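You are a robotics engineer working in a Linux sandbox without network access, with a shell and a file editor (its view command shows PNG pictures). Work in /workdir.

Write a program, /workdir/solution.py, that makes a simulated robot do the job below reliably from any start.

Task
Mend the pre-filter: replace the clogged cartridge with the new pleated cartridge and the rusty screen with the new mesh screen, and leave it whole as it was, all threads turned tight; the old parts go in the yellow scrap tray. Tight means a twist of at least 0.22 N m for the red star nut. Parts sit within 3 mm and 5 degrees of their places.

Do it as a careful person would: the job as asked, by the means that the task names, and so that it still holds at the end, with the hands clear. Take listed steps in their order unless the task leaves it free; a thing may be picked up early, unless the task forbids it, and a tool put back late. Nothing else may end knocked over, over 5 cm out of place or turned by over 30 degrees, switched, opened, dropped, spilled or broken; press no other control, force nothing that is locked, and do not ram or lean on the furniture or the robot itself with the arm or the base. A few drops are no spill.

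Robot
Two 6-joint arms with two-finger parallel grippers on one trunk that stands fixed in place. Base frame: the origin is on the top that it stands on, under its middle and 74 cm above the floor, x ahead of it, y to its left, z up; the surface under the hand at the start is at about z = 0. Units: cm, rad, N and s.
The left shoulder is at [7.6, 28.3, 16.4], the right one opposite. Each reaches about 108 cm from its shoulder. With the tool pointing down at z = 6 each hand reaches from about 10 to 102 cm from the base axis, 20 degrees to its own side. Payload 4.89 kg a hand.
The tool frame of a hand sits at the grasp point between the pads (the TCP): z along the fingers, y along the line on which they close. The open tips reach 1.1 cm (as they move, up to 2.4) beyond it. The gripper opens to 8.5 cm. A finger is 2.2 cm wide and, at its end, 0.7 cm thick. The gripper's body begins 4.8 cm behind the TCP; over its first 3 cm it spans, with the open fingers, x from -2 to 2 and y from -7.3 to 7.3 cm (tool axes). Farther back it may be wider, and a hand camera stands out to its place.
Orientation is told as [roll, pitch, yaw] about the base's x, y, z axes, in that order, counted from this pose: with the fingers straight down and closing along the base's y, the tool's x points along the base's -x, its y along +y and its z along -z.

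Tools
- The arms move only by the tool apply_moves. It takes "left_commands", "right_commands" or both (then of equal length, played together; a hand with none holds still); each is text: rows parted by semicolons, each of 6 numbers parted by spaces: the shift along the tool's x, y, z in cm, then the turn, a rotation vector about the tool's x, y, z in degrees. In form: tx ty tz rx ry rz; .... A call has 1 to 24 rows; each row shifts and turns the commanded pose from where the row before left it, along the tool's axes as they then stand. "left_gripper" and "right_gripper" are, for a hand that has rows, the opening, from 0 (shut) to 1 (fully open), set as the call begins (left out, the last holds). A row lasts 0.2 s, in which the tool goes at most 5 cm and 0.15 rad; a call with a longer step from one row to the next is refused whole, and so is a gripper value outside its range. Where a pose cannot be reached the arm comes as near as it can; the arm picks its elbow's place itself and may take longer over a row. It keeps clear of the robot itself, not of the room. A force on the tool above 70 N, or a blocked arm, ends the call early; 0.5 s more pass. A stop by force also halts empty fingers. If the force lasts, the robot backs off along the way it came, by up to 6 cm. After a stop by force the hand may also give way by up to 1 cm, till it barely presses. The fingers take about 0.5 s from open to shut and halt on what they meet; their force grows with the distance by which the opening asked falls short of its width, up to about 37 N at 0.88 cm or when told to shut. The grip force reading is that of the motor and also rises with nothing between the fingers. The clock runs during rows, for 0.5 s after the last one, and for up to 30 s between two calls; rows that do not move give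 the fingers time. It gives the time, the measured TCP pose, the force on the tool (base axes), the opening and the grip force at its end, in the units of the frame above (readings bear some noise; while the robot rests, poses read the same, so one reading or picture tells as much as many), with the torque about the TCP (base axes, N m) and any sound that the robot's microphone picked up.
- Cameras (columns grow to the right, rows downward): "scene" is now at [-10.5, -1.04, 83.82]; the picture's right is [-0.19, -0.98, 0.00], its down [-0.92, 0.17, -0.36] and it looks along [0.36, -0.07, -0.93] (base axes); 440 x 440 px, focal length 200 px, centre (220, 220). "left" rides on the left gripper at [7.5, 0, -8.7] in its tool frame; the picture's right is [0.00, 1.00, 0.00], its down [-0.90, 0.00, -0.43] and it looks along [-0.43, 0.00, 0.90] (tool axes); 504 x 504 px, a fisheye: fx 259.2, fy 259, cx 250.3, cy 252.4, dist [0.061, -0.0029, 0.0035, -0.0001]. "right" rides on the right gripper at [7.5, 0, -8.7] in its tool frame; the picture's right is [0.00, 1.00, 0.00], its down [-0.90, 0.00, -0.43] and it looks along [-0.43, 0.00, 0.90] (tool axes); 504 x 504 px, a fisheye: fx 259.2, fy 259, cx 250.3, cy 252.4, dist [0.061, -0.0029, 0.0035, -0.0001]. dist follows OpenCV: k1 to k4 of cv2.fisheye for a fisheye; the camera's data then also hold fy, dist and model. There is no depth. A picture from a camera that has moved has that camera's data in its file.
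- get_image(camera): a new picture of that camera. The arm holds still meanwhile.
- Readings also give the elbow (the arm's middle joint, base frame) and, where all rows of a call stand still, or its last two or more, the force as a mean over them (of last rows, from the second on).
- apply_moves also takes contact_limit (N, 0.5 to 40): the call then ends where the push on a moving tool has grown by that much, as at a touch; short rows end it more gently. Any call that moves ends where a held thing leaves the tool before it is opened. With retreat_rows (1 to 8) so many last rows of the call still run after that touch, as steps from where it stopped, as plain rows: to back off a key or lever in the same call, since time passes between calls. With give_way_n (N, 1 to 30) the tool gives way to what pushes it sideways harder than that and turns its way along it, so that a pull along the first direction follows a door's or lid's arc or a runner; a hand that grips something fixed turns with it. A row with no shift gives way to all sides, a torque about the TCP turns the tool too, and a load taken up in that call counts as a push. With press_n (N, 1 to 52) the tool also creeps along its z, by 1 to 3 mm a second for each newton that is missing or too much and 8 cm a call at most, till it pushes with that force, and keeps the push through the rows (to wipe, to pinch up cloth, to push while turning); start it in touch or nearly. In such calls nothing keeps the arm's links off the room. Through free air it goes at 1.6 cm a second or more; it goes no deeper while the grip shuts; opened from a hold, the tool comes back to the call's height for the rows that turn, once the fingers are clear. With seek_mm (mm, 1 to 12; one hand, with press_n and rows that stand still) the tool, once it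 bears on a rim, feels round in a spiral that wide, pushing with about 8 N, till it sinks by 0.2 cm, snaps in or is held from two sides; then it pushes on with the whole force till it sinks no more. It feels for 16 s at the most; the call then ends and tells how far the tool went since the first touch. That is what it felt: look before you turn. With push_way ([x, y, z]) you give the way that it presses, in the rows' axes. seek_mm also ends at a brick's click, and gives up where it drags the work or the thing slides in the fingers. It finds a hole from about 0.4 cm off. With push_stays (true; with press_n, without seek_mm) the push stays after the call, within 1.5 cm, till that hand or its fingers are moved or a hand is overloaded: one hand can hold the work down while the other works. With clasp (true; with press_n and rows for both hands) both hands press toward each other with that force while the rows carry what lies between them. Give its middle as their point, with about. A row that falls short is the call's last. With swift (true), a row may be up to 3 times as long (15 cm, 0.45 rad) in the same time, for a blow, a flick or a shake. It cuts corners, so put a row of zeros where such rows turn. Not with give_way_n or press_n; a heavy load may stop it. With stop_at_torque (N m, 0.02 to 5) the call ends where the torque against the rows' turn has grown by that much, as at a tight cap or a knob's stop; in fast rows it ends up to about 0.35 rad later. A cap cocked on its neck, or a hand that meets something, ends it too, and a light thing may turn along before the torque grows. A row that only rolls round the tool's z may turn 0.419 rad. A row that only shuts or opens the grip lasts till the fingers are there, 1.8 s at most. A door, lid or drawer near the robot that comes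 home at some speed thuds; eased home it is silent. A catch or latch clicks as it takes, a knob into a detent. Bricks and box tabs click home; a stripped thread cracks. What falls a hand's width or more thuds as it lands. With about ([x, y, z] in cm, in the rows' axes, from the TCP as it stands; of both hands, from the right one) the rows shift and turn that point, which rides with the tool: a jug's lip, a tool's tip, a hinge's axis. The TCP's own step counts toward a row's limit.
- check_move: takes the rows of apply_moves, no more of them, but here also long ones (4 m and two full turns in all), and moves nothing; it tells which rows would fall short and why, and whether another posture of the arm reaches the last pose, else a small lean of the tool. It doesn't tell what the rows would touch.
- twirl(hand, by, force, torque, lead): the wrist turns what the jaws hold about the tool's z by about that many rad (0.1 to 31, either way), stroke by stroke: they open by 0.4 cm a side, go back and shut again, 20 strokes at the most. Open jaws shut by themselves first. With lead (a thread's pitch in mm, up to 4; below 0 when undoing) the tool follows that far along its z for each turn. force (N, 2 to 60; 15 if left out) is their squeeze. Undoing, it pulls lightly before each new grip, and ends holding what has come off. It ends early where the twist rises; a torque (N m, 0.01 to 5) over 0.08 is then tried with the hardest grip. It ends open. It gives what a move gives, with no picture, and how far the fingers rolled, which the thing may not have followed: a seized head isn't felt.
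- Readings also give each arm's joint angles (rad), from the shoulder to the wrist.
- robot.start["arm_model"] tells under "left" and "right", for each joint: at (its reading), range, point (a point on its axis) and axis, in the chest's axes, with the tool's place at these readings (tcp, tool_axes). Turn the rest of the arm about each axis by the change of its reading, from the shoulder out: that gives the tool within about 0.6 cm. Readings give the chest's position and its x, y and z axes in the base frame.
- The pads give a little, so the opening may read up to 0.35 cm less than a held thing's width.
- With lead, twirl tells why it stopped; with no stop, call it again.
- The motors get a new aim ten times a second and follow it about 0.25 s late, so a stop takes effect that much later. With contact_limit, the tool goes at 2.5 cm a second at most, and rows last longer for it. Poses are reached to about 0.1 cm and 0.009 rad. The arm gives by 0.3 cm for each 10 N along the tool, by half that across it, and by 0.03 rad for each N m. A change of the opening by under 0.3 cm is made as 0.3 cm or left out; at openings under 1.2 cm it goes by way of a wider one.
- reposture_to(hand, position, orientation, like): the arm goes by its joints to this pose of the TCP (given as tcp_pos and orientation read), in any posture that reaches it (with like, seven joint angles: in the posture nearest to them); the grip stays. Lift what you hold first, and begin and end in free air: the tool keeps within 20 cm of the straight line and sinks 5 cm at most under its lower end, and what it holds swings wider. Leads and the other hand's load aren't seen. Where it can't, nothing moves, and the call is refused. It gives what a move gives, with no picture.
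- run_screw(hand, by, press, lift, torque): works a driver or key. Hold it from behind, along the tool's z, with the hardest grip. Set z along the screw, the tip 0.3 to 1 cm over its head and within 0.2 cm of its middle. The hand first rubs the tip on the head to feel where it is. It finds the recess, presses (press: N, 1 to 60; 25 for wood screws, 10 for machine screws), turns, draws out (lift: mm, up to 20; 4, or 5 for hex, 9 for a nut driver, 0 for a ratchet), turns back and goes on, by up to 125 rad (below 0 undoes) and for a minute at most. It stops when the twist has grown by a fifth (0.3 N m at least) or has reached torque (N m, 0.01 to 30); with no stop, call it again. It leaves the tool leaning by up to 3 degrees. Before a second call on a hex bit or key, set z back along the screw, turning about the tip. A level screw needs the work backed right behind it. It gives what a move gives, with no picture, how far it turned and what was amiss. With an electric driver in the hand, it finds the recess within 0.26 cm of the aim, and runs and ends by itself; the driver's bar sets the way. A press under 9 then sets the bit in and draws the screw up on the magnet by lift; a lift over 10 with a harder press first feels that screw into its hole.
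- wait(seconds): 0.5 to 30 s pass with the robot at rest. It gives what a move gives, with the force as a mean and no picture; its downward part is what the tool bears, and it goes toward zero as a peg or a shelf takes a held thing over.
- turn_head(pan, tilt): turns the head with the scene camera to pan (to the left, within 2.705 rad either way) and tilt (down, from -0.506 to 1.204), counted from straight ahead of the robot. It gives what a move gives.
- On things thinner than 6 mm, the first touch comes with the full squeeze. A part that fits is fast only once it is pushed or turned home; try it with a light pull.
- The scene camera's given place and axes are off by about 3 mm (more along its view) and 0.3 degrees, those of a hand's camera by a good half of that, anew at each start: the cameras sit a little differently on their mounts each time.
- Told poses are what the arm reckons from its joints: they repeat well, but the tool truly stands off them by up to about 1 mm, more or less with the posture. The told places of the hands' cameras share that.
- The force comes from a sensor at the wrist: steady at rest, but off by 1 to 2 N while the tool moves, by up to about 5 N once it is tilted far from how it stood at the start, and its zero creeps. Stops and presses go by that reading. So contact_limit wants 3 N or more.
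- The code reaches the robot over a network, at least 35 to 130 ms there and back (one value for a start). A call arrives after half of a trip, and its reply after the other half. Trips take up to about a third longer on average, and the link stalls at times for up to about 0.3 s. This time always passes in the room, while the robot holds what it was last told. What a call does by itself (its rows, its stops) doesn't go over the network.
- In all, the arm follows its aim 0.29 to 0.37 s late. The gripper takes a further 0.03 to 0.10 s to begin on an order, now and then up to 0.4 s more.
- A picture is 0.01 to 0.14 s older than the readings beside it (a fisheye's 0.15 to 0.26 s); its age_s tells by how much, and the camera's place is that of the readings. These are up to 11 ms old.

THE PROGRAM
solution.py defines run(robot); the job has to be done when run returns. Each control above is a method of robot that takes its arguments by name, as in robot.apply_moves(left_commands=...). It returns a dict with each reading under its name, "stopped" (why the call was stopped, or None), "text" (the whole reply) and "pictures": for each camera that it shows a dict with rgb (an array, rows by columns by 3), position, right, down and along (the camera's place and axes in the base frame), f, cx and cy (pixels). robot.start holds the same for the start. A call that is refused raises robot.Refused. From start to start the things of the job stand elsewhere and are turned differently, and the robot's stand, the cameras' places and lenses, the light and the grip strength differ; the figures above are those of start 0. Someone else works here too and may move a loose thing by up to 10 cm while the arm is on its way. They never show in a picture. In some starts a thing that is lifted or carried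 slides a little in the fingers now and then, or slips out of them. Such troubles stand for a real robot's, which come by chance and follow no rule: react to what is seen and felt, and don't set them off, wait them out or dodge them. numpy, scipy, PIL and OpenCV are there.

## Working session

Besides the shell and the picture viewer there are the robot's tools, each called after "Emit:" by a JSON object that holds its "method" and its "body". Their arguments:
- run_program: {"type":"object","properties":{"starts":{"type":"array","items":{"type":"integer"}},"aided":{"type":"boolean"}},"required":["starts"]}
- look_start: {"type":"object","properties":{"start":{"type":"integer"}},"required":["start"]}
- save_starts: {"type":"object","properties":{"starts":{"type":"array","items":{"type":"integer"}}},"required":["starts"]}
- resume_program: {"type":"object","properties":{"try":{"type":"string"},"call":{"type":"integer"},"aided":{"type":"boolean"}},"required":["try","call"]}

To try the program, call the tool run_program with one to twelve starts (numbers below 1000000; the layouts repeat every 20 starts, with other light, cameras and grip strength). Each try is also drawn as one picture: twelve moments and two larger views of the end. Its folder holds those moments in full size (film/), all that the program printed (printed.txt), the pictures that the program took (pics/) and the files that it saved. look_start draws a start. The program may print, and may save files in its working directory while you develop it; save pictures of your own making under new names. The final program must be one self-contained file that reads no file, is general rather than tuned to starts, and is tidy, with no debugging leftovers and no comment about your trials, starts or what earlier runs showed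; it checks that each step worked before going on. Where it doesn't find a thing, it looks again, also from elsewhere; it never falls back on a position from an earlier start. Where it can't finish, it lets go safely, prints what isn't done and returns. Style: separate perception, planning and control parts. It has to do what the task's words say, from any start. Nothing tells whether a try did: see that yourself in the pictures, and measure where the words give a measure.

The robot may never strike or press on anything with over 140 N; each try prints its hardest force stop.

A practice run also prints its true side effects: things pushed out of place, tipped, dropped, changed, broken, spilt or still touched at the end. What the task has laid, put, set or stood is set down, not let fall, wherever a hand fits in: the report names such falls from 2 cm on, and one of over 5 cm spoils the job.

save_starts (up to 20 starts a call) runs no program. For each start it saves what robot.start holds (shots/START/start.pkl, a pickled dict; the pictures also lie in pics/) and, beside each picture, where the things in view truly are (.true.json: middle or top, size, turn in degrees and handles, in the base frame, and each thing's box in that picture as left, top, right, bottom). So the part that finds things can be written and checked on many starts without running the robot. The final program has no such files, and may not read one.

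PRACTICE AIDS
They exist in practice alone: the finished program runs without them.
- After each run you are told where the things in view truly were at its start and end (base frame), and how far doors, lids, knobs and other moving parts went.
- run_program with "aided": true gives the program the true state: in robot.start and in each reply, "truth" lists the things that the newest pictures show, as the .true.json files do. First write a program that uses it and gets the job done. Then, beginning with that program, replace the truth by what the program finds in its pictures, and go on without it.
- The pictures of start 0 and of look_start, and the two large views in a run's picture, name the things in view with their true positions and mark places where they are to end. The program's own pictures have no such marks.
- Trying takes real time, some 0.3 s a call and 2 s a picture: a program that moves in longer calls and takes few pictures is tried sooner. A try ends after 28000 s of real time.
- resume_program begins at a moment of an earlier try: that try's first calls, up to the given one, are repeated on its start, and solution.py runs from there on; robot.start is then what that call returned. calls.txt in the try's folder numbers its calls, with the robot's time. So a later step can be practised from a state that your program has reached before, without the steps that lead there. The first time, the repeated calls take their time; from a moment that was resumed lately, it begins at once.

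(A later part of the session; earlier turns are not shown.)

```bash
cd /workdir; cat src/e_job.py
```

```text
# --------------------------------------------------------------------------------------------- the job

STROKE = 360 * 6 / 7        # six of the nut's seven lobes, so that each new grip finds it the same way
SEATED, TIGHT = 0.10, 0.33  # N m
TRIES = 8


class Job:
    def __init__(self, robot):
        self.robot = robot
        self.hand = Hand(robot, 'left')
        self.mount = np.zeros(3)
        self.world = self.planner = None
        self.held = self.hold = None        # the part in the fingers, and its place in the tool's axes
        self.held_true = False              # whether it is held straight, as fitting it needs

    # Looking

    def look(self, camera='left'):
        picture = self.robot.get_image(camera=camera)['pictures'][camera]
        return View(picture, self.mount if camera == 'left' else np.zeros(3))

    def clear_the_view(self):
        """Fold the right arm out to its side, and bring the left hand high over the near part of the table."""
        right = Hand(self.robot, 'right')
        right.move(right.aim.raised_to(44), Pose.leaning([45, -50, 44], -30), Pose.leaning([20, -78, 44], -80))
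        self.hand.move(self.hand.aim.raised_to(38), Pose.leaning([28, 16, 36], 0))

    def survey(self):
        """Find the board, the tray, the leaflet, the filter and the new parts."""
        views = [View(self.robot.start['pictures']['scene']), self.look()]
        for x, y in ((30, 0), (30, 24), (34, -10)):
            found = [find_board(views), find_tray(views), find_leaflet(views)]
            board = found[0][0]
            nut = find_nut_on_rod(views[-1], board.centre, 12)
            if nut and min(score for _, score in found) > 0.35:
                break
            self.robot.turn_head(pan=0.0, tilt=1.15)
            self.hand.move(Pose.leaning([x, y, 36], 0))
            views = [self.look('scene'), self.look()]
        else:
            raise Trouble('the filter, its board, the tray or the leaflet was not found')
        fitted = {part: part.seat for part in (OLD_CARTRIDGE, OLD_SCREEN, DOME, COLLAR, NUT)}
        world = self.world = World(*(rect for rect, _ in found), nut.top[:2], fitted, {})
        self.planner = Planner(Arm(self.robot.start), world)
        middle = at_height(board.centre, 0)
        for part in (NEW_CARTRIDGE, NEW_SCREEN):
            world.loose[part] = find_part(views[-1], part, world, middle, 34, [UP]) or self.search(part, middle)

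    def search(self, part, near):
        """Look over the whole table for a part that may stand or lie anywhere, beginning round a point."""
        stations = np.array([(28, 0), (28, -28), (28, 24), (40, -10), (60, -35), (60, 40), (22, 10)])
        for station in sorted(stations, key=lambda spot: np.linalg.norm(spot - (7, 0) - near[:2])):
            try:
                self.travel([Pose.leaning(at_height(station, 36), heading) for heading in (0, -30, 30)], FULL_OPENING)
            except NoWay:
                continue
            for guess in find_strays(self.look(), part, self.world):
                place = self.inspect(part, guess.middle(part))
                if place:
                    return place
        raise Trouble(f'the {part.name} was not found')

    def inspect(self, part, spot):
        """Take a close look from above at a spot where the part seems to be. Returns its place, or None."""
        poses = [Pose.leaning(spot + UP * rise + 5 * level_direction(heading), heading, lean)
                 for rise in (12, 19, 26) for lean in (0, 25) for heading in (-20, -80, 40, -140, 100)]
        try:
            self.travel(pose for pose in poses
                        if self.planner.clearance(interpolate(pose, [pose, pose.raised_to(CRUISE)], 3), FULL_OPENING) > 1)
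        except NoWay:
            return None
        return find_part(self.look(), part, self.world, spot, 3, ANY_AXIS)

    def centre_on_nut(self):
        """See the nut from above and from two opposite sides; that fixes the rod's axis and the camera's offset."""
        hand, world = self.hand, self.world
        over = Pose.leaning(at_height(world.rod, NUT.seat + 4), -20)
        self.travel([over.shifted(7.5 * level_direction(over.heading))], opening_for(NUT))
        sightings = []
        for turn in (None, 180, 0):
            if turn is not None:
                hand.move(Pose.leaning(at_height(world.rod, NUT.seat + 4), hand.middle_heading() - STROKE / 2 + turn))
            view = self.look()
            nut = find_nut_on_rod(view, world.rod, 3 if sightings else 12)
            if not nut:
                raise Trouble('the nut was not found on the filter')
            sightings.append((view, nut.top))
            world.rod = nut.top[:2]
        world.rod, self.mount = calibrate(sightings)

    def measure_slide(self, view):
        """See how far the held part has slid down in the fingers, and note its new hold."""
        expected = self.hand.pose.to_base(self.hold)
        place = find_held(view, self.held, expected)
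        if not place:
            return 0.0
        self.hold = self.hand.pose.to_tool(place)
        return expected.top[2] - place.top[2]

    def feel_top(self, part):
        """The height of the topmost part on the rod, felt with the fingertips; None if it is under this part's seat."""
        hand, opening = self.hand, 1.5 if part.radius < 1.9 else 2.4
        pose = Pose(np.zeros(3), hand.aim.heading, np.radians([0, part.lean, 0]))
        pose = pose.shifted(self.world.on_rod(part.seat).top - lowest_tip(pose, opening))
        hand.move(hand.aim.raised_to(pose.position[2] + 3.2), pose.shifted(3.2 * UP), step=2.5)
        hand.open(opening)
        touched = hand.feel(pose.shifted(-0.6 * UP))
        height = lowest_tip(hand.pose, opening)[2]
        hand.move(hand.aim.shifted(1.5 * UP), step=2.5)
        return height if touched else None

    # Carrying

    def travel(self, goals, opening=None):
        """Go to the first of the goals that a clear route leads to."""
        hand = self.hand
        load = [part_spheres(self.held, self.hold)] if self.held else []
        for goal in goals:
            for route in self.planner.routes(hand.aim, goal, opening or hand.width, load):
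                if hand.can_follow(route):
                    return hand.move(*route, step=3.0 if self.held else 4.5, opening=opening)
        raise NoWay('there is no clear way for the arm')

    def come_over(self, part, choices, rise):
        """Travel to `rise` cm over the first of the (hold, place, pose) choices that is in reach, and return it."""
        hand = self.hand
        for choice in choices:
            pose = choice[-1]
            if hand.can_follow([hand.aim.raised_to(CRUISE + 7), pose.raised_to(CRUISE + 7), pose.shifted(-0.8 * UP)]):
                try:
                    self.travel([pose.shifted(rise * UP)], None if self.held else opening_for(part))
                    return choice
                except NoWay:
                    continue
        raise NoWay(f'there is no clear way for the hand and the {part.name}')

    def grip(self, part, place):
        """Shut the fingers on the part at this place. Returns whether they hold it."""
        if not self.hand.shut_on(part):
            self.hand.open(opening_for(part))
            return False
        self.held, self.hold = part, self.hand.pose.to_tool(place)
        self.hold.top[1] = 0
        self.hold.axis = unit(self.hold.axis * (1, 0, 1))
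        return True

    def let_go(self):
        """Open the fingers and rise clear of the part."""
        part, self.held = self.held, None
        self.hand.open(opening_for(part) - 0.6)
        self.hand.move(self.hand.aim.shifted(UP * (part.bite + 3.5)), step=2.0)

    def grip_on_rod(self, part, preferred=-20):
        """Grip the topmost part on the rod."""
        hand, hold, place = self.hand, hold_for(part, part.lean), self.world.on_rod(self.world.fitted[part])
        poses = self.planner.approaches(part, hold, place, preferred)
        *_, pose = self.come_over(part, ((hold, place, pose) for pose in poses), ROD_TOP + 3.2 - part.seat + part.bite)
        hand.trim(pose.shifted(UP * (part.bite + 2.5)))
        if hand.feel(pose, 6.0, 0.5) or not self.grip(part, place):
            raise Trouble(f'the {part.name} could not be gripped')
        self.held_true = True

    def draw_off(self):
        """Lift the held part clear of the rod."""
        hand, part = self.hand, self.held
        foot = hand.pose.to_base(self.hold).top[2] - part.height
        if hand.feel(hand.aim.shifted(UP * max(ROD_TOP + 2.0 - foot, 0.1)), 15.0, 0.5):
            raise Trouble(f'the {part.name} sticks on the rod')
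        self.world.fitted.pop(part, None)

    def pick_up(self, part):
        """Grip a loose part where it now rests, and lift it."""
        hand, world = self.hand, self.world
        for _ in range(TRIES):
            hold, place, pose = self.come_over(part, self.planner.grips(part, world.loose[part]), part.bite + 7)
            place = self.approach(part, hold, place, pose.heading)
            if place and self.grip(part, place):
                break
        else:
            raise Trouble(f'the {part.name} could not be picked up')
        self.held_true = place.stands() and world.on_level_ground(part, place) and abs(lean_of(hold) - part.lean) < 1
        if self.held_true:
            seen, score = refine(self.look(), part, hand.pose.to_base(self.hold), 0.01)
            if score > SURE and np.linalg.norm(seen.top - place.top) < 0.6:
                self.hold.top = hand.pose.to_tool(seen).top
        del world.loose[part]
        hand.move(hand.aim.shifted(2 * UP), step=1.0)

    def approach(self, part, hold, planned, heading):
        """Bring the open fingers down round a loose part, looking on the way. None if it is no longer there."""
        hand, world = self.hand, self.world
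        place = planned
        for rise in (part.bite + 3.0, 0):
            view = self.look()
            seen = find_part(view, part, world, place.middle(part), 1.0, [place.axis])
            if not seen or np.linalg.norm(seen.top - planned.top) > 1.5:
                world.loose[part] = (find_part(view, part, world, place.middle(part), 12, [UP]) if place.stands() else None
                                     ) or self.search(part, place.top)
                return None
            place = world.loose[part] = seen
            if not place.stands():
                heading += (bearing(place.axis) - heading + 90) % 180 - 90
            goal = self.planner.pose_at(part, hold, place, heading)
            if rise:
                hand.move(goal.shifted(rise * UP), step=2.5)
            else:
                hand.move(goal.raised_to(hand.aim.position[2]))
                if hand.feel(goal, 5.0, 0.5) and hand.pose.position[2] > goal.position[2] + 0.5:
                    hand.move(hand.aim.shifted(6 * UP), step=2.5)
                    return None
        return place

    def set_down(self, places):
        """Put the held part down on the first of the places that can be reached."""
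        hand, part = self.hand, self.held
        choices = ((self.hold, place, pose) for place in places for pose in self.planner.approaches(part, self.hold, place))
        _, place, pose = self.come_over(part, choices, 5.5)
        self.look()
        if not hand.feel(pose.shifted(-1.5 * UP), 4.0, 0.4):
            raise Trouble(f'the {part.name} found nothing to rest on')
        self.world.loose[part] = place
        self.let_go()

    def recover(self, part):
        """Find a part that has slipped out of the fingers: on the rod, or wherever it fell."""
        hand, world = self.hand, self.world
        lost = hand.pose.to_base(self.hold).top
        self.held = None
        world.fitted.pop(part, None)
        world.loose.pop(part, None)
        hand.open(opening_for(part))
        hand.rest(3.0)
        height = self.feel_top(part) if np.linalg.norm(lost[:2] - world.rod) < 1.5 else None
        if height is None:
            world.loose[part] = self.search(part, lost)
        else:
            world.fitted[part] = height

    def transfer(self, part, deliver):
        """Take a part from wherever it is and deliver it; if it is badly held or slips out, begin again."""
        for _ in range(TRIES):
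            try:
                if part in self.world.loose:
                    self.pick_up(part)
                elif part is NUT:
                    self.unscrew_nut()
                else:
                    self.grip_on_rod(part)
                    self.draw_off()
                if self.held_true and deliver(part):
                    return
                if self.held:
                    self.set_down(self.planner.regrip_places(part, self.hold))
            except Slipped:
                self.recover(part)
        raise Trouble(f'the {part.name} could not be brought to its place')

    def park(self, part):
        self.set_down(self.planner.parking_places(part))
        return True

    def scrap(self, part):
        self.set_down(self.planner.tray_places(part))
        return True

    # Fitting

    def line_up(self):
        """Look at the held part and the rod's tip together. Returns whether the part is still held true."""
        hand, world, part = self.hand, self.world, self.held
        seat, rise = world.on_rod(part.seat), ROD_TOP + 3.0 - part.seat + part.height
        self.travel(pose.shifted(rise * UP + (5.5 if part.lean else 7.5) * level_direction(pose.heading))
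                    for pose in self.planner.approaches(part, self.hold, seat))
        view = self.look()
        tip = find_rod_tip(view, world.rod, 0.8)
        if tip is not None:
            world.rod = tip
        return self.measure_slide(view) < (1.0 if part is DOME else 0.6)

    def slide_down(self, heading, slack):
        """Lower the held part onto the rod. Returns how far over its seat it stopped, `slack` being near enough."""
        hand, part = self.hand, self.held
        seated = pose_for(self.hold, self.world.on_rod(part.seat), heading)
        bottom = seated.position[2]
        free, stalls = hand.force, 0
        for _ in range(16):
            height = hand.pose.position[2]
            hand.feel(Pose(at_height(hand.aim.position, bottom - 1.0), seated.heading, seated.swing), 5.0, 0.4)
            gap = hand.pose.position[2] - bottom
            stalls = stalls + 1 if hand.pose.position[2] > height - 0.25 else 0
            at_tip = gap > (1.1 if part is NUT else 1.8)
            if gap < slack or stalls > (3 if at_tip else 1):
                break
            if stalls >= 2:
                hand.press(8.0, 5.0)
            else:
                hand.rest()
                side = (hand.force - free) * (1, 1, 0)
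                hand.move(hand.aim.shifted(0.15 * UP + 0.015 * side + 0.04 * unit(side) * (np.linalg.norm(side) > 0.8)))
        return gap

    def thread_on_rod(self, heading, slack):
        """Bring the held part's hole over the rod's tip and lower it. Returns whether the rod has entered it."""
        hand, part = self.hand, self.held
        over = pose_for(self.hold, self.world.on_rod(ROD_TOP + 0.5 + part.height), heading)
        hand.move(pose_for(self.hold, self.world.on_rod(ROD_TOP + 3.0 + part.height), hand.aim.heading), over.shifted(2.5 * UP))
        hand.move(over.shifted(1.2 * UP))
        hand.trim(over.shifted(0.7 * UP))
        if self.slide_down(heading, slack) < (1.1 if part is NUT else 1.8):
            return True
        self.draw_off()
        return False

    def fit(self, part):
        """Put the held part onto the rod, and feel that it sits on its seat."""
        if not (self.line_up() and self.thread_on_rod(self.hand.aim.heading, 0.35)):
            return False
        for turn in (90, -90, None):
            self.let_go()
            height = self.feel_top(part)
            if height is None:
                self.world.loose[part] = self.search(part, self.world.rod)
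                return False
            self.world.fitted[part] = height
            if height < part.seat + 0.3:
                return True
            if turn:
                self.grip_on_rod(part, self.hand.aim.heading - turn)
                self.slide_down(self.hand.aim.heading, 0.25)
        return False

    # The nut

    def turn_nut(self, degrees, rate, **options):
        """Turn the gripped nut about the rod, following the thread. Returns whether it went all the way."""
        start = self.hand.aim
        centre = at_height(self.world.rod, start.position[2])
        count = int(np.ceil(abs(degrees) / rate))
        poses = [Pose(centre + turn_about_z(turn).apply(start.position - centre) + UP * THREAD_PITCH * turn / 360,
                      start.heading + turn, start.swing) for turn in np.linspace(0, degrees, count + 1)[1:]]
        return self.hand.play(poses, **options)

    def regrip_nut(self, heading):
        hand = self.hand
        hand.open(opening_for(NUT) - 0.4)
        hand.play(interpolate(hand.aim, [Pose.leaning(at_height(self.world.rod, hand.aim.position[2]), heading)], 1.0, 0.38))
        if not hand.shut_on(NUT):
            raise Trouble('the nut could not be gripped')

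    def unscrew_nut(self):
        """Turn the nut back till it lifts off the rod."""
        hand, world = self.hand, self.world
        self.hold, height = hold_for(NUT, 0), world.fitted[NUT]
        first = hand.middle_heading() - STROKE / 2
        pose = pose_for(self.hold, world.on_rod(height), first)
        if np.linalg.norm((hand.aim.position - pose.position)[:2]) > 1 or abs(hand.aim.heading - first) > 20:
            self.travel([pose.shifted(3 * UP)], opening_for(NUT))
        hand.trim(pose)
        for _ in range(16):
            self.regrip_nut(first)
            self.turn_nut(STROKE, 22)
            height += THREAD_PITCH * STROKE / 360
            start = hand.aim
            if height > NUT.seat + 0.7:
                if not hand.feel(start.shifted(1.2 * UP), 4.0, 0.2):
                    self.held, self.held_true = NUT, True
                    del world.fitted[NUT]
                    return
                hand.move(start)
        raise Trouble('the nut does not come off')

    def screw_on(self, nut):
        """Start the held nut on the rod, run it down, tighten it, and feel that it has come down all the way."""
        hand = self.hand
        if not self.line_up():
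            return False
        first = hand.middle_heading() + STROKE / 2
        if not self.thread_on_rod(first, 1.0):
            return False
        tight = False
        for stroke in range(11):
            if stroke:
                self.regrip_nut(first)
            if not self.turn_nut(-STROKE, 22 if stroke < 5 else 7, stop_at_torque=SEATED * (2 if stroke < 5 else 1)):
                tight = self.tighten_nut(first)
                if tight:
                    break
        self.let_go()
        self.world.fitted[nut] = self.feel_top(nut) or nut.seat
        return tight and self.world.fitted[nut] < nut.seat + 0.25

    def tighten_nut(self, first):
        """Turn on in small steps, reading the twist after each. Returns whether the nut drew tight."""
        hand = self.hand
        self.regrip_nut(hand.aim.heading + 360 / 7 * min(2, (first - hand.aim.heading) // (360 / 7)))
        hand.rest()
        zero = hand.torque[2]
        twist = 0.0
        for _ in range(16):
            if hand.aim.heading < first - STROKE - 10:
                break
            self.turn_nut(-3.5 if twist > 0.06 else -6, 2.0)
            twist = hand.torque[2] - zero
            if twist >= TIGHT:
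                return True
        return False

    # The steps

    def steps(self):
        """The job as (what is to be done, how)."""
        yield 'find the things', lambda: (self.clear_the_view(), self.survey(), self.centre_on_nut())
        for verb, deliver, parts in (('take off', self.park, (NUT, COLLAR, DOME)),
                                     ('scrap', self.scrap, (OLD_SCREEN, OLD_CARTRIDGE)),
                                     ('fit', self.fit, (NEW_CARTRIDGE, NEW_SCREEN, DOME, COLLAR)),
                                     ('screw on', self.screw_on, (NUT,))):
            for part in parts:
                yield f'{verb} the {part.name}', lambda part=part, deliver=deliver: self.transfer(part, deliver)

    def withdraw(self):
        """Put down whatever is still held, and raise the open hand clear of the things."""
        hand = self.hand
        try:
            if self.held and np.linalg.norm(hand.pose.to_base(self.hold).top[:2] - self.world.rod) > 1:
                self.set_down(self.planner.regrip_places(self.held, self.hold))
        except (Trouble, self.robot.Refused) as trouble:
            print(f'Could not put the part down: {trouble}.')
        hand.open(max(hand.width, min(hand.width + 1.5, FULL_OPENING)))
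        hand.play(interpolate(hand.aim, [hand.aim.raised_to(CRUISE + 5)], 2.5))


def run(robot):
    job = Job(robot)
    steps = list(job.steps())
    for done, (_, step) in enumerate(steps):
        try:
            step()
        except (Trouble, robot.Refused) as trouble:
            print(f'Stopped: {trouble}. Not done: {"; ".join(name for name, _ in steps[done:])}.')
            break
    job.withdraw()
```

```bash
cd /workdir; cat dev/build.sh; echo ----; ls dev; echo ----; cat dev/trace.py 2>/dev/null; echo ----; cat dev/drop.py; echo ----; cat dev/off.py; echo ---; cat dev/sm.py; ls runs | tail -30
```

```text
#!/bin/bash
# build.sh [final]
cd /workdir; cat src/[a-e]_*.py > solution.py; [ "$1" = final ] || cat dev/trace.py $1 >> solution.py
python -m py_compile solution.py && (python -m pyflakes solution.py 2>/dev/null | head); wc -l solution.py
----
build.sh
col.py
drop.py
e1.py
e2.py
e3.py
e4.py
e5.py
e6.py
e7.py
lg.sh
lib0.py
lib1.py
mont.py
off.py
sm.py
t1.py
t2.py
tdim.py
th.py
tp1.py
tp2.py
tp3.py
tp4.py
tq1.py
tq2.py
trace.py
----


# ---- development harness (never in the final file)
import pickle, time, traceback, builtins
np.set_printoptions(suppress=True, precision=2, linewidth=200)
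_LOG = open('log.txt', 'w'); _SHOTS = []; _N = [0]; _T = [0.0]; _TRUTH = {}
def _log(*a): builtins.print(*a, file=_LOG, flush=True)
def _f(v):
    if isinstance(v, Part): return v.name
    if isinstance(v, Place): return 'P(%s %s)' % (v.top, v.axis)
    if isinstance(v, Pose): return 'Q(%s h%.0f %s)' % (v.position, v.heading, np.degrees(v.swing).round(1))
    if isinstance(v, Rect): return 'R(%s %.1f)' % (v.centre, v.yaw)
    if isinstance(v, View): return 'V%d' % v.picture.get('n', -1)
    if isinstance(v, (list, tuple)): return '[' + ','.join(_f(x) for x in v[:3]) + ']'
    if isinstance(v, World): return 'W'
    if isinstance(v, float): return '%.2f' % v
    if isinstance(v, np.ndarray) and v.size > 6: return 'arr'
    if callable(v) or hasattr(v, '__next__'): return '_'
    return str(v)
class _Proxy:
    def __init__(s, r): s._r = r; s.start = r.start; s.Refused = r.Refused
    def __getattr__(s, name):
        fn = getattr(s._r, name)
        def call(**kw):
            rep = fn(**kw); _N[0] += 1; _T[0] = rep.get('time_s', _T[0])
            if name == 'get_image':
                pic = rep['pictures'][kw['camera']]; pic['n'] = len(_SHOTS)
                _SHOTS.append(dict(tag='/'.join(_STACK[1:])[-44:], cam=kw['camera'], pic=pic, truth=rep.get('truth'), read={k: v for k, v in rep.items() if k.startswith('left')}))
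                _TRUTH.update({t['name']: t for t in rep.get('truth', [])})
                _log('   #%d shot %d' % (_N[0], pic['n']))
            elif name == 'check_move':
                if 'fall short' in rep['text']: _log('   #%d check' % _N[0], rep['text'][26:110])
            elif 'right_commands' not in kw:
                o = {k: (round(v, 2) if isinstance(v, float) else v) for k, v in kw.items() if 'commands' not in k and k != 'push_way'}
                ex = {k: v for k, v in rep.items() if not k.startswith(('left', 'right', 'chest', 'head', 'stop')) and k not in ('text', 'truth', 'pictures', 'time_s')}
                _log(('   #%d t%.0f %s%s p%s F%s Tz%.2f w%.2f %s %s' % (_N[0], _T[0], name[:4], o or '', rep['left_tcp_pos'], rep['left_contact_force'], rep['left_torque'][2], rep['left_width'], 'STOP ' + str(rep['stopped'])[8:100] if rep['stopped'] else '', ex or '')).replace(', ', ',').replace("'", '').replace('left_', ''))
            return rep
        return call
_STACK = []; _EVENTS = []
_TN = {'star nut': 'red star nut', 'collar': 'black sealing collar', 'dome': 'clear sight dome'}
def _wrap(owner, name, enter):
    fn = getattr(owner, name) if owner else globals()[name]
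    def w(*a, **k):
        args = a[1:] if owner else a
        if enter: _log('>', name, *[_f(x) for x in args]); _STACK.append(name[:8] + ''.join(':' + x.name[:4] for x in args if isinstance(x, Part)))
        if name in ('recover', 'search'): _EVENTS.append('%s:%s@%d' % (name, args[0].name[:4], _N[0]))
        try: out = fn(*a, **k)
        finally:
            if enter: _STACK.pop()
        if name == 'measure_slide' and abs(out) > 0.35: _EVENTS.append('slide:%s:%.1f' % (a[0].held.name[:4], out))
        if name in ('fit', 'screw_on') and not out: _EVENTS.append('no-%s:%s@%d' % (name, args[0].name[:4], _N[0]))
        if enter and out is not None: _log('<', name, _f(out))
        if not enter:
            tr = ''
            for x in args:
                if isinstance(x, Part):
                    t = _TRUTH.get(_TN.get(x.name, x.name))
                    if t: tr = 'TRUE %s top%.1f tilt%s' % (t['centre'], t['centre'][2] + x.height / 2 * np.cos(np.radians(t['tilt'])), t['tilt'])
            if name == 'find_rod_tip': tr = 'TRUE %s' % _TRUTH.get('brass pre-filter head', {}).get('centre')
            _log('  =', name, *[_f(x) for x in args[:2]], '->', _f(out), tr)
        return out
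    if owner: setattr(owner, name, w)
    else: globals()[name] = w
_rp = Planner.regrip_places
def _rpw(s, part, hold): _EVENTS.append('regrip:%s' % part.name[:4]); return _rp(s, part, hold)
Planner.regrip_places = _rpw
for _n, _v in list(vars(Job).items()):
    if callable(_v) and not _n.startswith('_') and _n not in ('look', 'steps', 'turn_nut', 'regrip_nut'): _wrap(Job, _n, True)
for _n in [n for n in list(globals()) if n.startswith('find_') and n not in ('find_rectangle', 'find_among')] + ['calibrate']: _wrap(None, _n, False)
_run = run
def run(robot):
    t0 = time.time()
    try: _run(_Proxy(robot))
    except Exception:
        _log(traceback.format_exc()); print(traceback.format_exc()[-300:])
    finally:
        print(' '.join(_EVENTS)); pickle.dump(_SHOTS, open('shots.pkl', 'wb')); print('t %.0f real %.0f shots %d' % (_T[0], time.time() - t0, len(_SHOTS)))
----


# ---- practice only: drop parts on purpose and recover them
def _run(robot):
    job = Job(robot); steps = list(job.steps())
    for _, step in steps[:6]: step()
    rng = np.random.default_rng(int(robot.start['pictures']['scene']['rgb'].sum()))
    parts = [NUT, COLLAR, DOME, NEW_CARTRIDGE, NEW_SCREEN]
    order = [parts[i] for i in rng.permutation(5)] + [(OLD_SCREEN, OLD_CARTRIDGE)[rng.integers(2)]]
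    hand, world = job.hand, job.world
    def tr(part):
        t = _TRUTH.get(_TN.get(part.name, part.name)); return t and '%s/%s' % (t['centre'], t['tilt'])
    for part in order:
        t0 = _T[0]; n0 = _N[0]; del _EVENTS[:]; msg = ''
        try:
            _log('@@ drop', part.name)
            job.pick_up(part)
            goals = []
            while len(goals) < 8:
                xy = np.array([rng.uniform(15, 32), world.rod[1] + rng.uniform(-16, 18)])
                if np.linalg.norm(xy - world.rod) > 5:
                    goals.append(Pose(at_height(xy, rng.uniform(12, 22) + part.height / 2), -20 + rng.uniform(-30, 30), np.radians([rng.uniform(-25, 25), part.lean * 0.7 + rng.uniform(-25, 25), 0])))
            job.travel(g for g in goals if job.planner.clearance(interpolate(g, [g, g.raised_to(CRUISE)], 3), 8, [part_spheres(part, job.hold)]) > 1)
            _TRUTH.pop(_TN.get(part.name, part.name), None)
            job.recover(part)
            p = world.loose.get(part); msg = 'true %s found %s' % (tr(part), p and '%s%s' % (p.middle(part).round(1), 'S' if p.stands() else 'L'))
            job.transfer(part, job.scrap if part.side == 'rust' else lambda part: job.set_down(job.planner.regrip_places(part, job.hold)) or True)
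            job.look(); msg += ' OK ' + str(tr(part))
        except (Trouble, robot.Refused) as e:
            msg += ' FAIL %s %s' % (str(e)[:50], tr(part)); _log(traceback.format_exc()[-600:])
            job.withdraw(); job.held = None
            t = _TRUTH.get(_TN.get(part.name, part.name))
            if t: world.loose[part] = Place(np.array(t['centre']) + UP * part.height / 2, UP)
        print(part.name[:4], '#%d' % n0, msg.replace(', ', ','), '%.0fs' % (_T[0] - t0), ' '.join(e[:3] for e in _EVENTS))
    del _EVENTS[:]
----
import glob,pickle,time,sys,re
exec(''.join(open(f).read() for f in sorted(glob.glob('/workdir/src/[a-e]_*.py'))))
np.set_printoptions(suppress=True,precision=2,linewidth=200)
TN={'star nut':'red star nut','collar':'black sealing collar','dome':'clear sight dome'}
PARTS=[NUT,COLLAR,DOME,OLD_SCREEN,NEW_SCREEN,OLD_CARTRIDGE,NEW_CARTRIDGE]
def load(run): return pickle.load(open(f'/workdir/runs/{run}/shots.pkl','rb'))
def pose_of(p):
    ax=np.array([p['right'],p['down'],p['along']]).T
    C=np.array([[0,1,0],[-0.9,0,-0.43],[-0.43,0,0.9]]).T; C=C/np.linalg.norm(C,axis=0)
    T=ax@C.T; return Pose.of(np.array(p['position'])-T@[7.5,0,-8.7],Rotation.from_matrix(T@DOWN),-20)
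def true(shot,part):
    return next((t for t in shot['truth'] or [] if t['name']==TN.get(part.name,part.name)),None)
def mount_of(run):
    m=re.search(r'= calibrate.*,\[(.*?)\]\]',open(f'/workdir/runs/{run}/log.txt').read()); return np.array(m.group(1).split(),float)
def draw(view,part,place,img,scale,col=(0,255,0)):
    p,t,w=outline(part,place[None],view)
    for (u,v),k in zip(view.project(p[0]),w[0,:,0]):
        if k>0.1: cv2.circle(img,(int((u+.5)*scale),int((v+.5)*scale)),1,col,-1)
def tile(view,part,place,size=260,text=''):
    img=cv2.resize(view.picture['rgb'],None,fx=3,fy=3,interpolation=cv2.INTER_CUBIC); draw(view,part,place,img,3)
    px=view.project(outline(part,place[None],view)[0][0])*3; c=(px.min(0)+px.max(0))/2; r=max((px.max(0)-px.min(0)).max()*0.7,60)
    M=np.array([[size/2/r,0,size/2-c[0]*size/2/r],[0,size/2/r,size/2-c[1]*size/2/r]])
    out=cv2.warpAffine(img,M,(size,size),flags=cv2.INTER_AREA); cv2.putText(out,text,(2,12),0,0.42,(255,255,0),1); return out
def sheet(tiles,cols=6):
    tiles=tiles+[tiles[0]*0]*(-len(tiles)%cols)
    cv2.imwrite('/workdir/v/a.png',np.vstack([np.hstack(tiles[i:i+cols]) for i in range(0,len(tiles),cols)])[...,::-1])
def world_of(run):
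    log=open(f'/workdir/runs/{run}/log.txt').read()
    def R(n,half):
        m=re.search(r'= find_%s.*?R\(\[(.*?)\] (.*?)\)'%n,log); return Rect(np.array(m.group(1).split(),float),float(m.group(2)),half)
    m=re.search(r'= calibrate.*-> \[\[(.*?)\]',log)
    return World(R('board',BOARD_HALF),R('tray',TRAY_HALF),R('leaflet',LEAFLET_HALF),np.array(m.group(1).split(),float),{},{})
---
import sys, pickle
from PIL import Image, ImageDraw
# sm.py run cols size crop idx...
S=pickle.load(open(f'/workdir/runs/{sys.argv[1]}/shots.pkl','rb'))
cols,size=int(sys.argv[2]),int(sys.argv[3]); crop=tuple(int(v) for v in sys.argv[4].split(','))
idx=[int(v) for v in sys.argv[5:]]
h=int(size*(crop[3]-crop[1])/(crop[2]-crop[0]))
W=Image.new('RGB',(cols*size,((len(idx)+cols-1)//cols)*h))
for k,i in enumerate(idx):
    im=Image.fromarray(S[i]['pic']['rgb']).crop(crop).resize((size,h),Image.LANCZOS)
    ImageDraw.Draw(im).text((3,3),'%d %s'%(i,S[i]['tag']),fill=(255,255,0)); W.paste(im,((k%cols)*size,(k//cols)*h))
W.save('/workdir/v/a.png')
006_start9
007_start11
007_start17
007_start2
007_start5
008_start1
008_start2
008_start3
008_start4
008_start5
008_start6
009_start20
009_start22
009_start25
009_start26
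009_start31
009_start37
010_start22
011_start40
011_start42
011_start43
011_start44
011_start45
011_start46
012_start47
012_start48
012_start49
012_start50
012_start51
012_start52
```

View /workdir/start0/pics/000_scene.png

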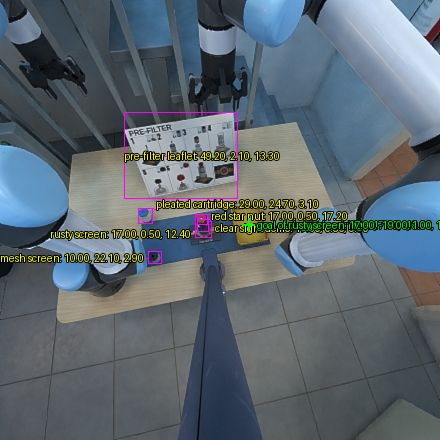

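```bash
cd /workdir; dev/build.sh final
```

```text
1267 solution.py
```

Emit:
{"method": "run_program", "body": {"starts": [73,74,75,76,78,79]}}

```text
start 73: the program ran to its end; ended at 619 s after 334 calls; force stops 0; side effects: none; picture: runs/013_start73/film.png
truly, at the start (base frame, cm): pleated cartridge middle [26.4, 24.8, 3.4], turned 149.0 degrees; mesh screen middle [11.6, 16.7, 2.9], turned 83.0 degrees; clear sight dome middle [17.0, 0.5, 9.9], turned -90.0 degrees; black sealing collar middle [17.0, 0.5, 15.8], turned -90.0 degrees; red star nut middle [17.0, 0.5, 17.2], turned -90.0 degrees; clogged cartridge middle [17.0, 0.5, 7.4], turned -90.0 degrees; rusty screen middle [17.0, 0.5, 12.4], turned -90.0 degrees; scrap tray top [17.0, -19.0, 1.0], turned -90.0 degrees; pre-filter leaflet middle [49.8, 10.2, 13.3], turned -73.0 degrees
truly, at the end (base frame, cm): mesh screen middle [16.8, 0.5, 12.4], turned 82.0 degrees; clear sight dome middle [16.9, 0.4, 9.9], turned -91.0 degrees; black sealing collar middle [16.8, 0.4, 15.8], turned -89.0 degrees; red star nut middle [16.9, 0.4, 17.2], turned -101.0 degrees; clogged cartridge middle [20.2, -19.6, 3.8], turned -90.0 degrees; rusty screen middle [14.1, -17.8, 3.3], turned -81.0 degrees; scrap tray top [17.0, -19.0, 1.0], turned -90.0 degrees; brass pre-filter head middle [16.9, 0.4, 9.2], turned -90.0 degrees; blue service board middle [17.0, 0.5, 0.3], turned -90.0 degrees; yellow scrap tray middle [17.0, -19.0, 2.1], turned -90.0 degrees; pre-filter leaflet middle [49.8, 10.2, 13.3], turned -73.0 degrees

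start 74: the program ran to its end; ended at 186 s after 91 calls; force stops 0; side effects: none; picture: runs/013_start74/film.png
truly, at the start (base frame, cm): pleated cartridge middle [27.8, 22.1, 3.2], turned 158.0 degrees; mesh screen middle [13.9, 21.4, 2.9], turned -175.0 degrees; clear sight dome middle [17.0, 0.5, 9.9], turned -90.0 degrees; black sealing collar middle [17.0, 0.5, 15.8], turned -90.0 degrees; red star nut middle [17.0, 0.5, 17.2], turned -90.0 degrees; clogged cartridge middle [17.0, 0.5, 7.4], turned -90.0 degrees; rusty screen middle [17.0, 0.5, 12.4], turned -90.0 degrees; scrap tray top [17.0, -19.0, 1.0], turned -90.0 degrees; pre-filter leaflet middle [48.6, 2.2, 13.3], turned -89.0 degrees
truly, at the end (base frame, cm): pleated cartridge middle [27.8, 22.1, 3.2], turned 158.0 degrees; mesh screen middle [13.9, 21.4, 2.8], turned -175.0 degrees; clear sight dome middle [36.9, 9.0, 2.8], turned -1.0 degrees; black sealing collar middle [32.1, -16.9, 0.5], turned -88.0 degrees; red star nut middle [32.1, -9.0, 0.9], turned 93.0 degrees; clogged cartridge middle [17.0, 0.5, 7.4], turned -90.0 degrees; rusty screen middle [17.0, 0.5, 12.4], turned -90.0 degrees; scrap tray top [17.0, -19.0, 1.0], turned -90.0 degrees; pre-filter leaflet middle [48.7, 2.2, 13.3], turned -89.0 degrees; brass pre-filter head middle [17.0, 0.5, 9.2], turned -90.0 degrees; blue service board middle [17.0, 0.5, 0.3], turned -90.0 degrees
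Stopped: there is no clear way for the hand and the dome. Not done: take off the dome; scrap the rusty screen; scrap the clogged cartridge; fit the pleated cartridge; fit the mesh screen; fit the dome; fit the collar; screw on the star nut.

start 75: the program ran to its end; ended at 608 s after 323 calls; force stops 0; side effects: none; picture: runs/013_start75/film.png
truly, at the start (base frame, cm): pleated cartridge middle [9.9, 14.2, 3.4], turned -150.0 degrees; mesh screen middle [28.9, 20.5, 2.6], turned 92.0 degrees; clear sight dome middle [17.0, 0.5, 9.9], turned -90.0 degrees; black sealing collar middle [17.0, 0.5, 15.8], turned -90.0 degrees; red star nut middle [17.0, 0.5, 17.2], turned -90.0 degrees; clogged cartridge middle [17.0, 0.5, 7.4], turned -90.0 degrees; rusty screen middle [17.0, 0.5, 12.4], turned -90.0 degrees; scrap tray top [17.0, -19.0, 1.0], turned -90.0 degrees; pre-filter leaflet middle [49.2, 7.2, 13.3], turned -97.0 degrees
truly, at the end (base frame, cm): pleated cartridge middle [17.1, 0.4, 7.4], turned -160.0 degrees; mesh screen middle [17.0, 0.4, 12.4], turned 105.0 degrees; clear sight dome middle [17.0, 0.4, 9.9], turned -91.0 degrees; black sealing collar middle [17.0, 0.4, 15.8], turned -90.0 degrees; red star nut middle [17.0, 0.4, 17.2], turned -151.0 degrees; clogged cartridge middle [20.0, -18.0, 3.8], turned -100.0 degrees; rusty screen middle [13.8, -19.9, 3.3], turned -71.0 degrees; scrap tray top [17.0, -19.0, 1.0], turned -90.0 degrees; brass pre-filter head middle [17.0, 0.4, 9.2], turned -91.0 degrees; blue service board middle [17.0, 0.5, 0.3], turned -90.0 degrees; yellow scrap tray middle [17.0, -19.0, 2.1], turned -90.0 degrees; pre-filter leaflet middle [49.2, 7.2, 13.3], turned -97.0 degrees

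start 76: the program ran to its end; ended at 616 s after 333 calls; force stops 0; side effects: none; picture: runs/013_start76/film.png
truly, at the start (base frame, cm): pleated cartridge middle [8.8, 10.4, 3.4], turned -110.0 degrees; mesh screen middle [26.7, 16.4, 2.9], turned -14.0 degrees; clear sight dome middle [17.0, -4.5, 9.9], turned -90.0 degrees; black sealing collar middle [17.0, -4.5, 15.8], turned -90.0 degrees; red star nut middle [17.0, -4.5, 17.2], turned -90.0 degrees; clogged cartridge middle [17.0, -4.5, 7.4], turned -90.0 degrees; rusty screen middle [17.0, -4.5, 12.4], turned -90.0 degrees; scrap tray top [17.0, -24.0, 1.0], turned -90.0 degrees; pre-filter leaflet middle [48.6, -4.3, 13.3], turned -87.0 degrees
truly, at the end (base frame, cm): mesh screen middle [17.1, -4.5, 12.4], turned -4.0 degrees; clear sight dome middle [17.1, -4.6, 9.9], turned -91.0 degrees; black sealing collar middle [17.1, -4.5, 15.8], turned -87.0 degrees; red star nut middle [17.1, -4.5, 17.2], turned -15.0 degrees; clogged cartridge middle [19.9, -23.1, 3.8], turned -80.0 degrees; rusty screen middle [14.0, -25.0, 3.3], turned -51.0 degrees; scrap tray top [17.0, -24.0, 1.0], turned -90.0 degrees; brass pre-filter head middle [17.1, -4.5, 9.2], turned -90.0 degrees; blue service board middle [17.0, -4.5, 0.3], turned -90.0 degrees; yellow scrap tray middle [17.0, -24.0, 2.1], turned -90.0 degrees; pre-filter leaflet middle [48.6, -4.3, 13.3], turned -87.0 degrees

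start 78: the program ran to its end; ended at 559 s after 320 calls; force stops 0; side effects: none; picture: runs/013_start78/film.png
truly, at the start (base frame, cm): pleated cartridge middle [14.2, 22.0, 3.4], turned 154.0 degrees; mesh screen middle [28.7, 24.0, 2.6], turned -172.0 degrees; clear sight dome middle [17.0, 0.5, 9.9], turned -90.0 degrees; black sealing collar middle [17.0, 0.5, 15.8], turned -90.0 degrees; red star nut middle [17.0, 0.5, 17.2], turned -90.0 degrees; clogged cartridge middle [17.0, 0.5, 7.4], turned -90.0 degrees; rusty screen middle [17.0, 0.5, 12.4], turned -90.0 degrees; scrap tray top [17.0, -19.0, 1.0], turned -90.0 degrees; pre-filter leaflet middle [50.2, 8.5, 13.3], turned -86.0 degrees
truly, at the end (base frame, cm): mesh screen middle [17.0, 0.4, 12.4], turned -157.0 degrees; clear sight dome middle [17.1, 0.4, 9.9], turned -91.0 degrees; black sealing collar middle [17.1, 0.4, 15.8], turned -109.0 degrees; red star nut middle [17.0, 0.4, 17.2], turned -149.0 degrees; clogged cartridge middle [20.3, -19.8, 3.8], turned -92.0 degrees; rusty screen middle [14.3, -17.8, 3.3], turned -80.0 degrees; scrap tray top [17.0, -19.0, 1.0], turned -90.0 degrees; brass pre-filter head middle [17.0, 0.4, 9.2], turned -90.0 degrees; blue service board middle [17.0, 0.5, 0.3], turned -90.0 degrees; yellow scrap tray middle [17.0, -19.0, 2.1], turned -90.0 degrees; pre-filter leaflet middle [50.2, 8.5, 13.3], turned -86.0 degrees

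start 79: the program ran to its end; ended at 378 s after 236 calls; force stops 0; side effects: none; picture: runs/013_start79/film.png
truly, at the start (base frame, cm): pleated cartridge middle [20.0, 14.5, 3.4], turned -90.0 degrees; mesh screen middle [12.2, 24.6, 2.9], turned 13.0 degrees; clear sight dome middle [17.0, 0.5, 9.9], turned -90.0 degrees; black sealing collar middle [17.0, 0.5, 15.8], turned -90.0 degrees; red star nut middle [17.0, 0.5, 17.2], turned -90.0 degrees; clogged cartridge middle [17.0, 0.5, 7.4], turned -90.0 degrees; rusty screen middle [17.0, 0.5, 12.4], turned -90.0 degrees; scrap tray top [17.0, -19.0, 1.0], turned -90.0 degrees; pre-filter leaflet middle [47.7, 4.6, 13.3], turned -92.0 degrees
truly, at the end (base frame, cm): pleated cartridge middle [17.1, 0.4, 7.3], turned -109.0 degrees; mesh screen middle [17.0, 0.5, 12.3], turned 13.0 degrees; clear sight dome middle [36.3, 6.9, 2.8], turned -1.0 degrees; black sealing collar middle [32.0, -19.1, 0.5], turned -88.0 degrees; red star nut middle [30.9, -11.0, 0.9], turned 153.0 degrees; clogged cartridge middle [22.7, -18.2, 3.8], turned -95.0 degrees; rusty screen middle [16.6, -19.9, 3.3], turned -75.0 degrees; scrap tray top [19.6, -19.3, 1.0], turned -92.0 degrees; yellow scrap tray middle [19.6, -19.3, 2.1], turned -92.0 degrees; brass pre-filter head middle [17.0, 0.5, 9.1], turned -90.0 degrees; pre-filter leaflet middle [47.8, 4.6, 13.3], turned -92.0 degrees; blue service board middle [17.0, 0.5, 0.3], turned -90.0 degrees
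Stopped: there is no clear way for the hand and the dome. Not done: fit the dome; fit the collar; screw on the star nut.
```

```bash
cd /workdir; ls runs/013_start74 runs/013_start74/pics; tail -45 runs/013_start74/calls.txt | cut -c1-200
```

```text
runs/013_start74:
calls.txt
film
film.png
pics
printed.txt
solution.py

runs/013_start74/pics:
000_left.json
000_left.png
000_right.json
000_right.png
000_scene.json
000_scene.png
004_left.json
004_left.png
008_left.json
008_left.png
010_left.json
010_left.png
014_left.json
014_left.png
069_left.json
069_left.png
087_left.json
087_left.png
109_left.json
109_left.png
112_left.json
112_left.png
47 110.7 s apply_moves
48 111.0 s check_move
49 111.1 s check_move
50 116.6 s apply_moves
51 117.8 s apply_moves
52 117.8 s get_image
53 121.7 s apply_moves
54 122.8 s apply_moves
55 124.5 s apply_moves
56 124.7 s check_move
57 124.8 s check_move
58 127.7 s apply_moves
59 129.0 s apply_moves
60 130.4 s apply_moves
61 132.3 s apply_moves
62 133.4 s apply_moves
63 136.0 s apply_moves
64 136.3 s check_move
65 136.4 s check_move
66 140.5 s apply_moves
67 140.6 s get_image
68 144.5 s apply_moves
69 145.6 s apply_moves
70 147.2 s apply_moves
71 147.4 s check_move
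72 147.5 s check_move
73 151.0 s apply_moves
74 152.5 s apply_moves
75 155.2 s apply_moves
76 157.0 s apply_moves
77 162.6 s apply_moves
78 164.7 s apply_moves
79 165.0 s check_move
80 165.1 s check_move
81 169.2 s apply_moves
82 170.8 s apply_moves
83 174.3 s wait
84 174.4 s check_move
85 177.1 s apply_moves
86 177.2 s get_image
87 178.8 s check_move
88 181.8 s apply_moves
89 181.8 s get_image
90 184.3 s apply_moves
91 186.4 s apply_moves
```

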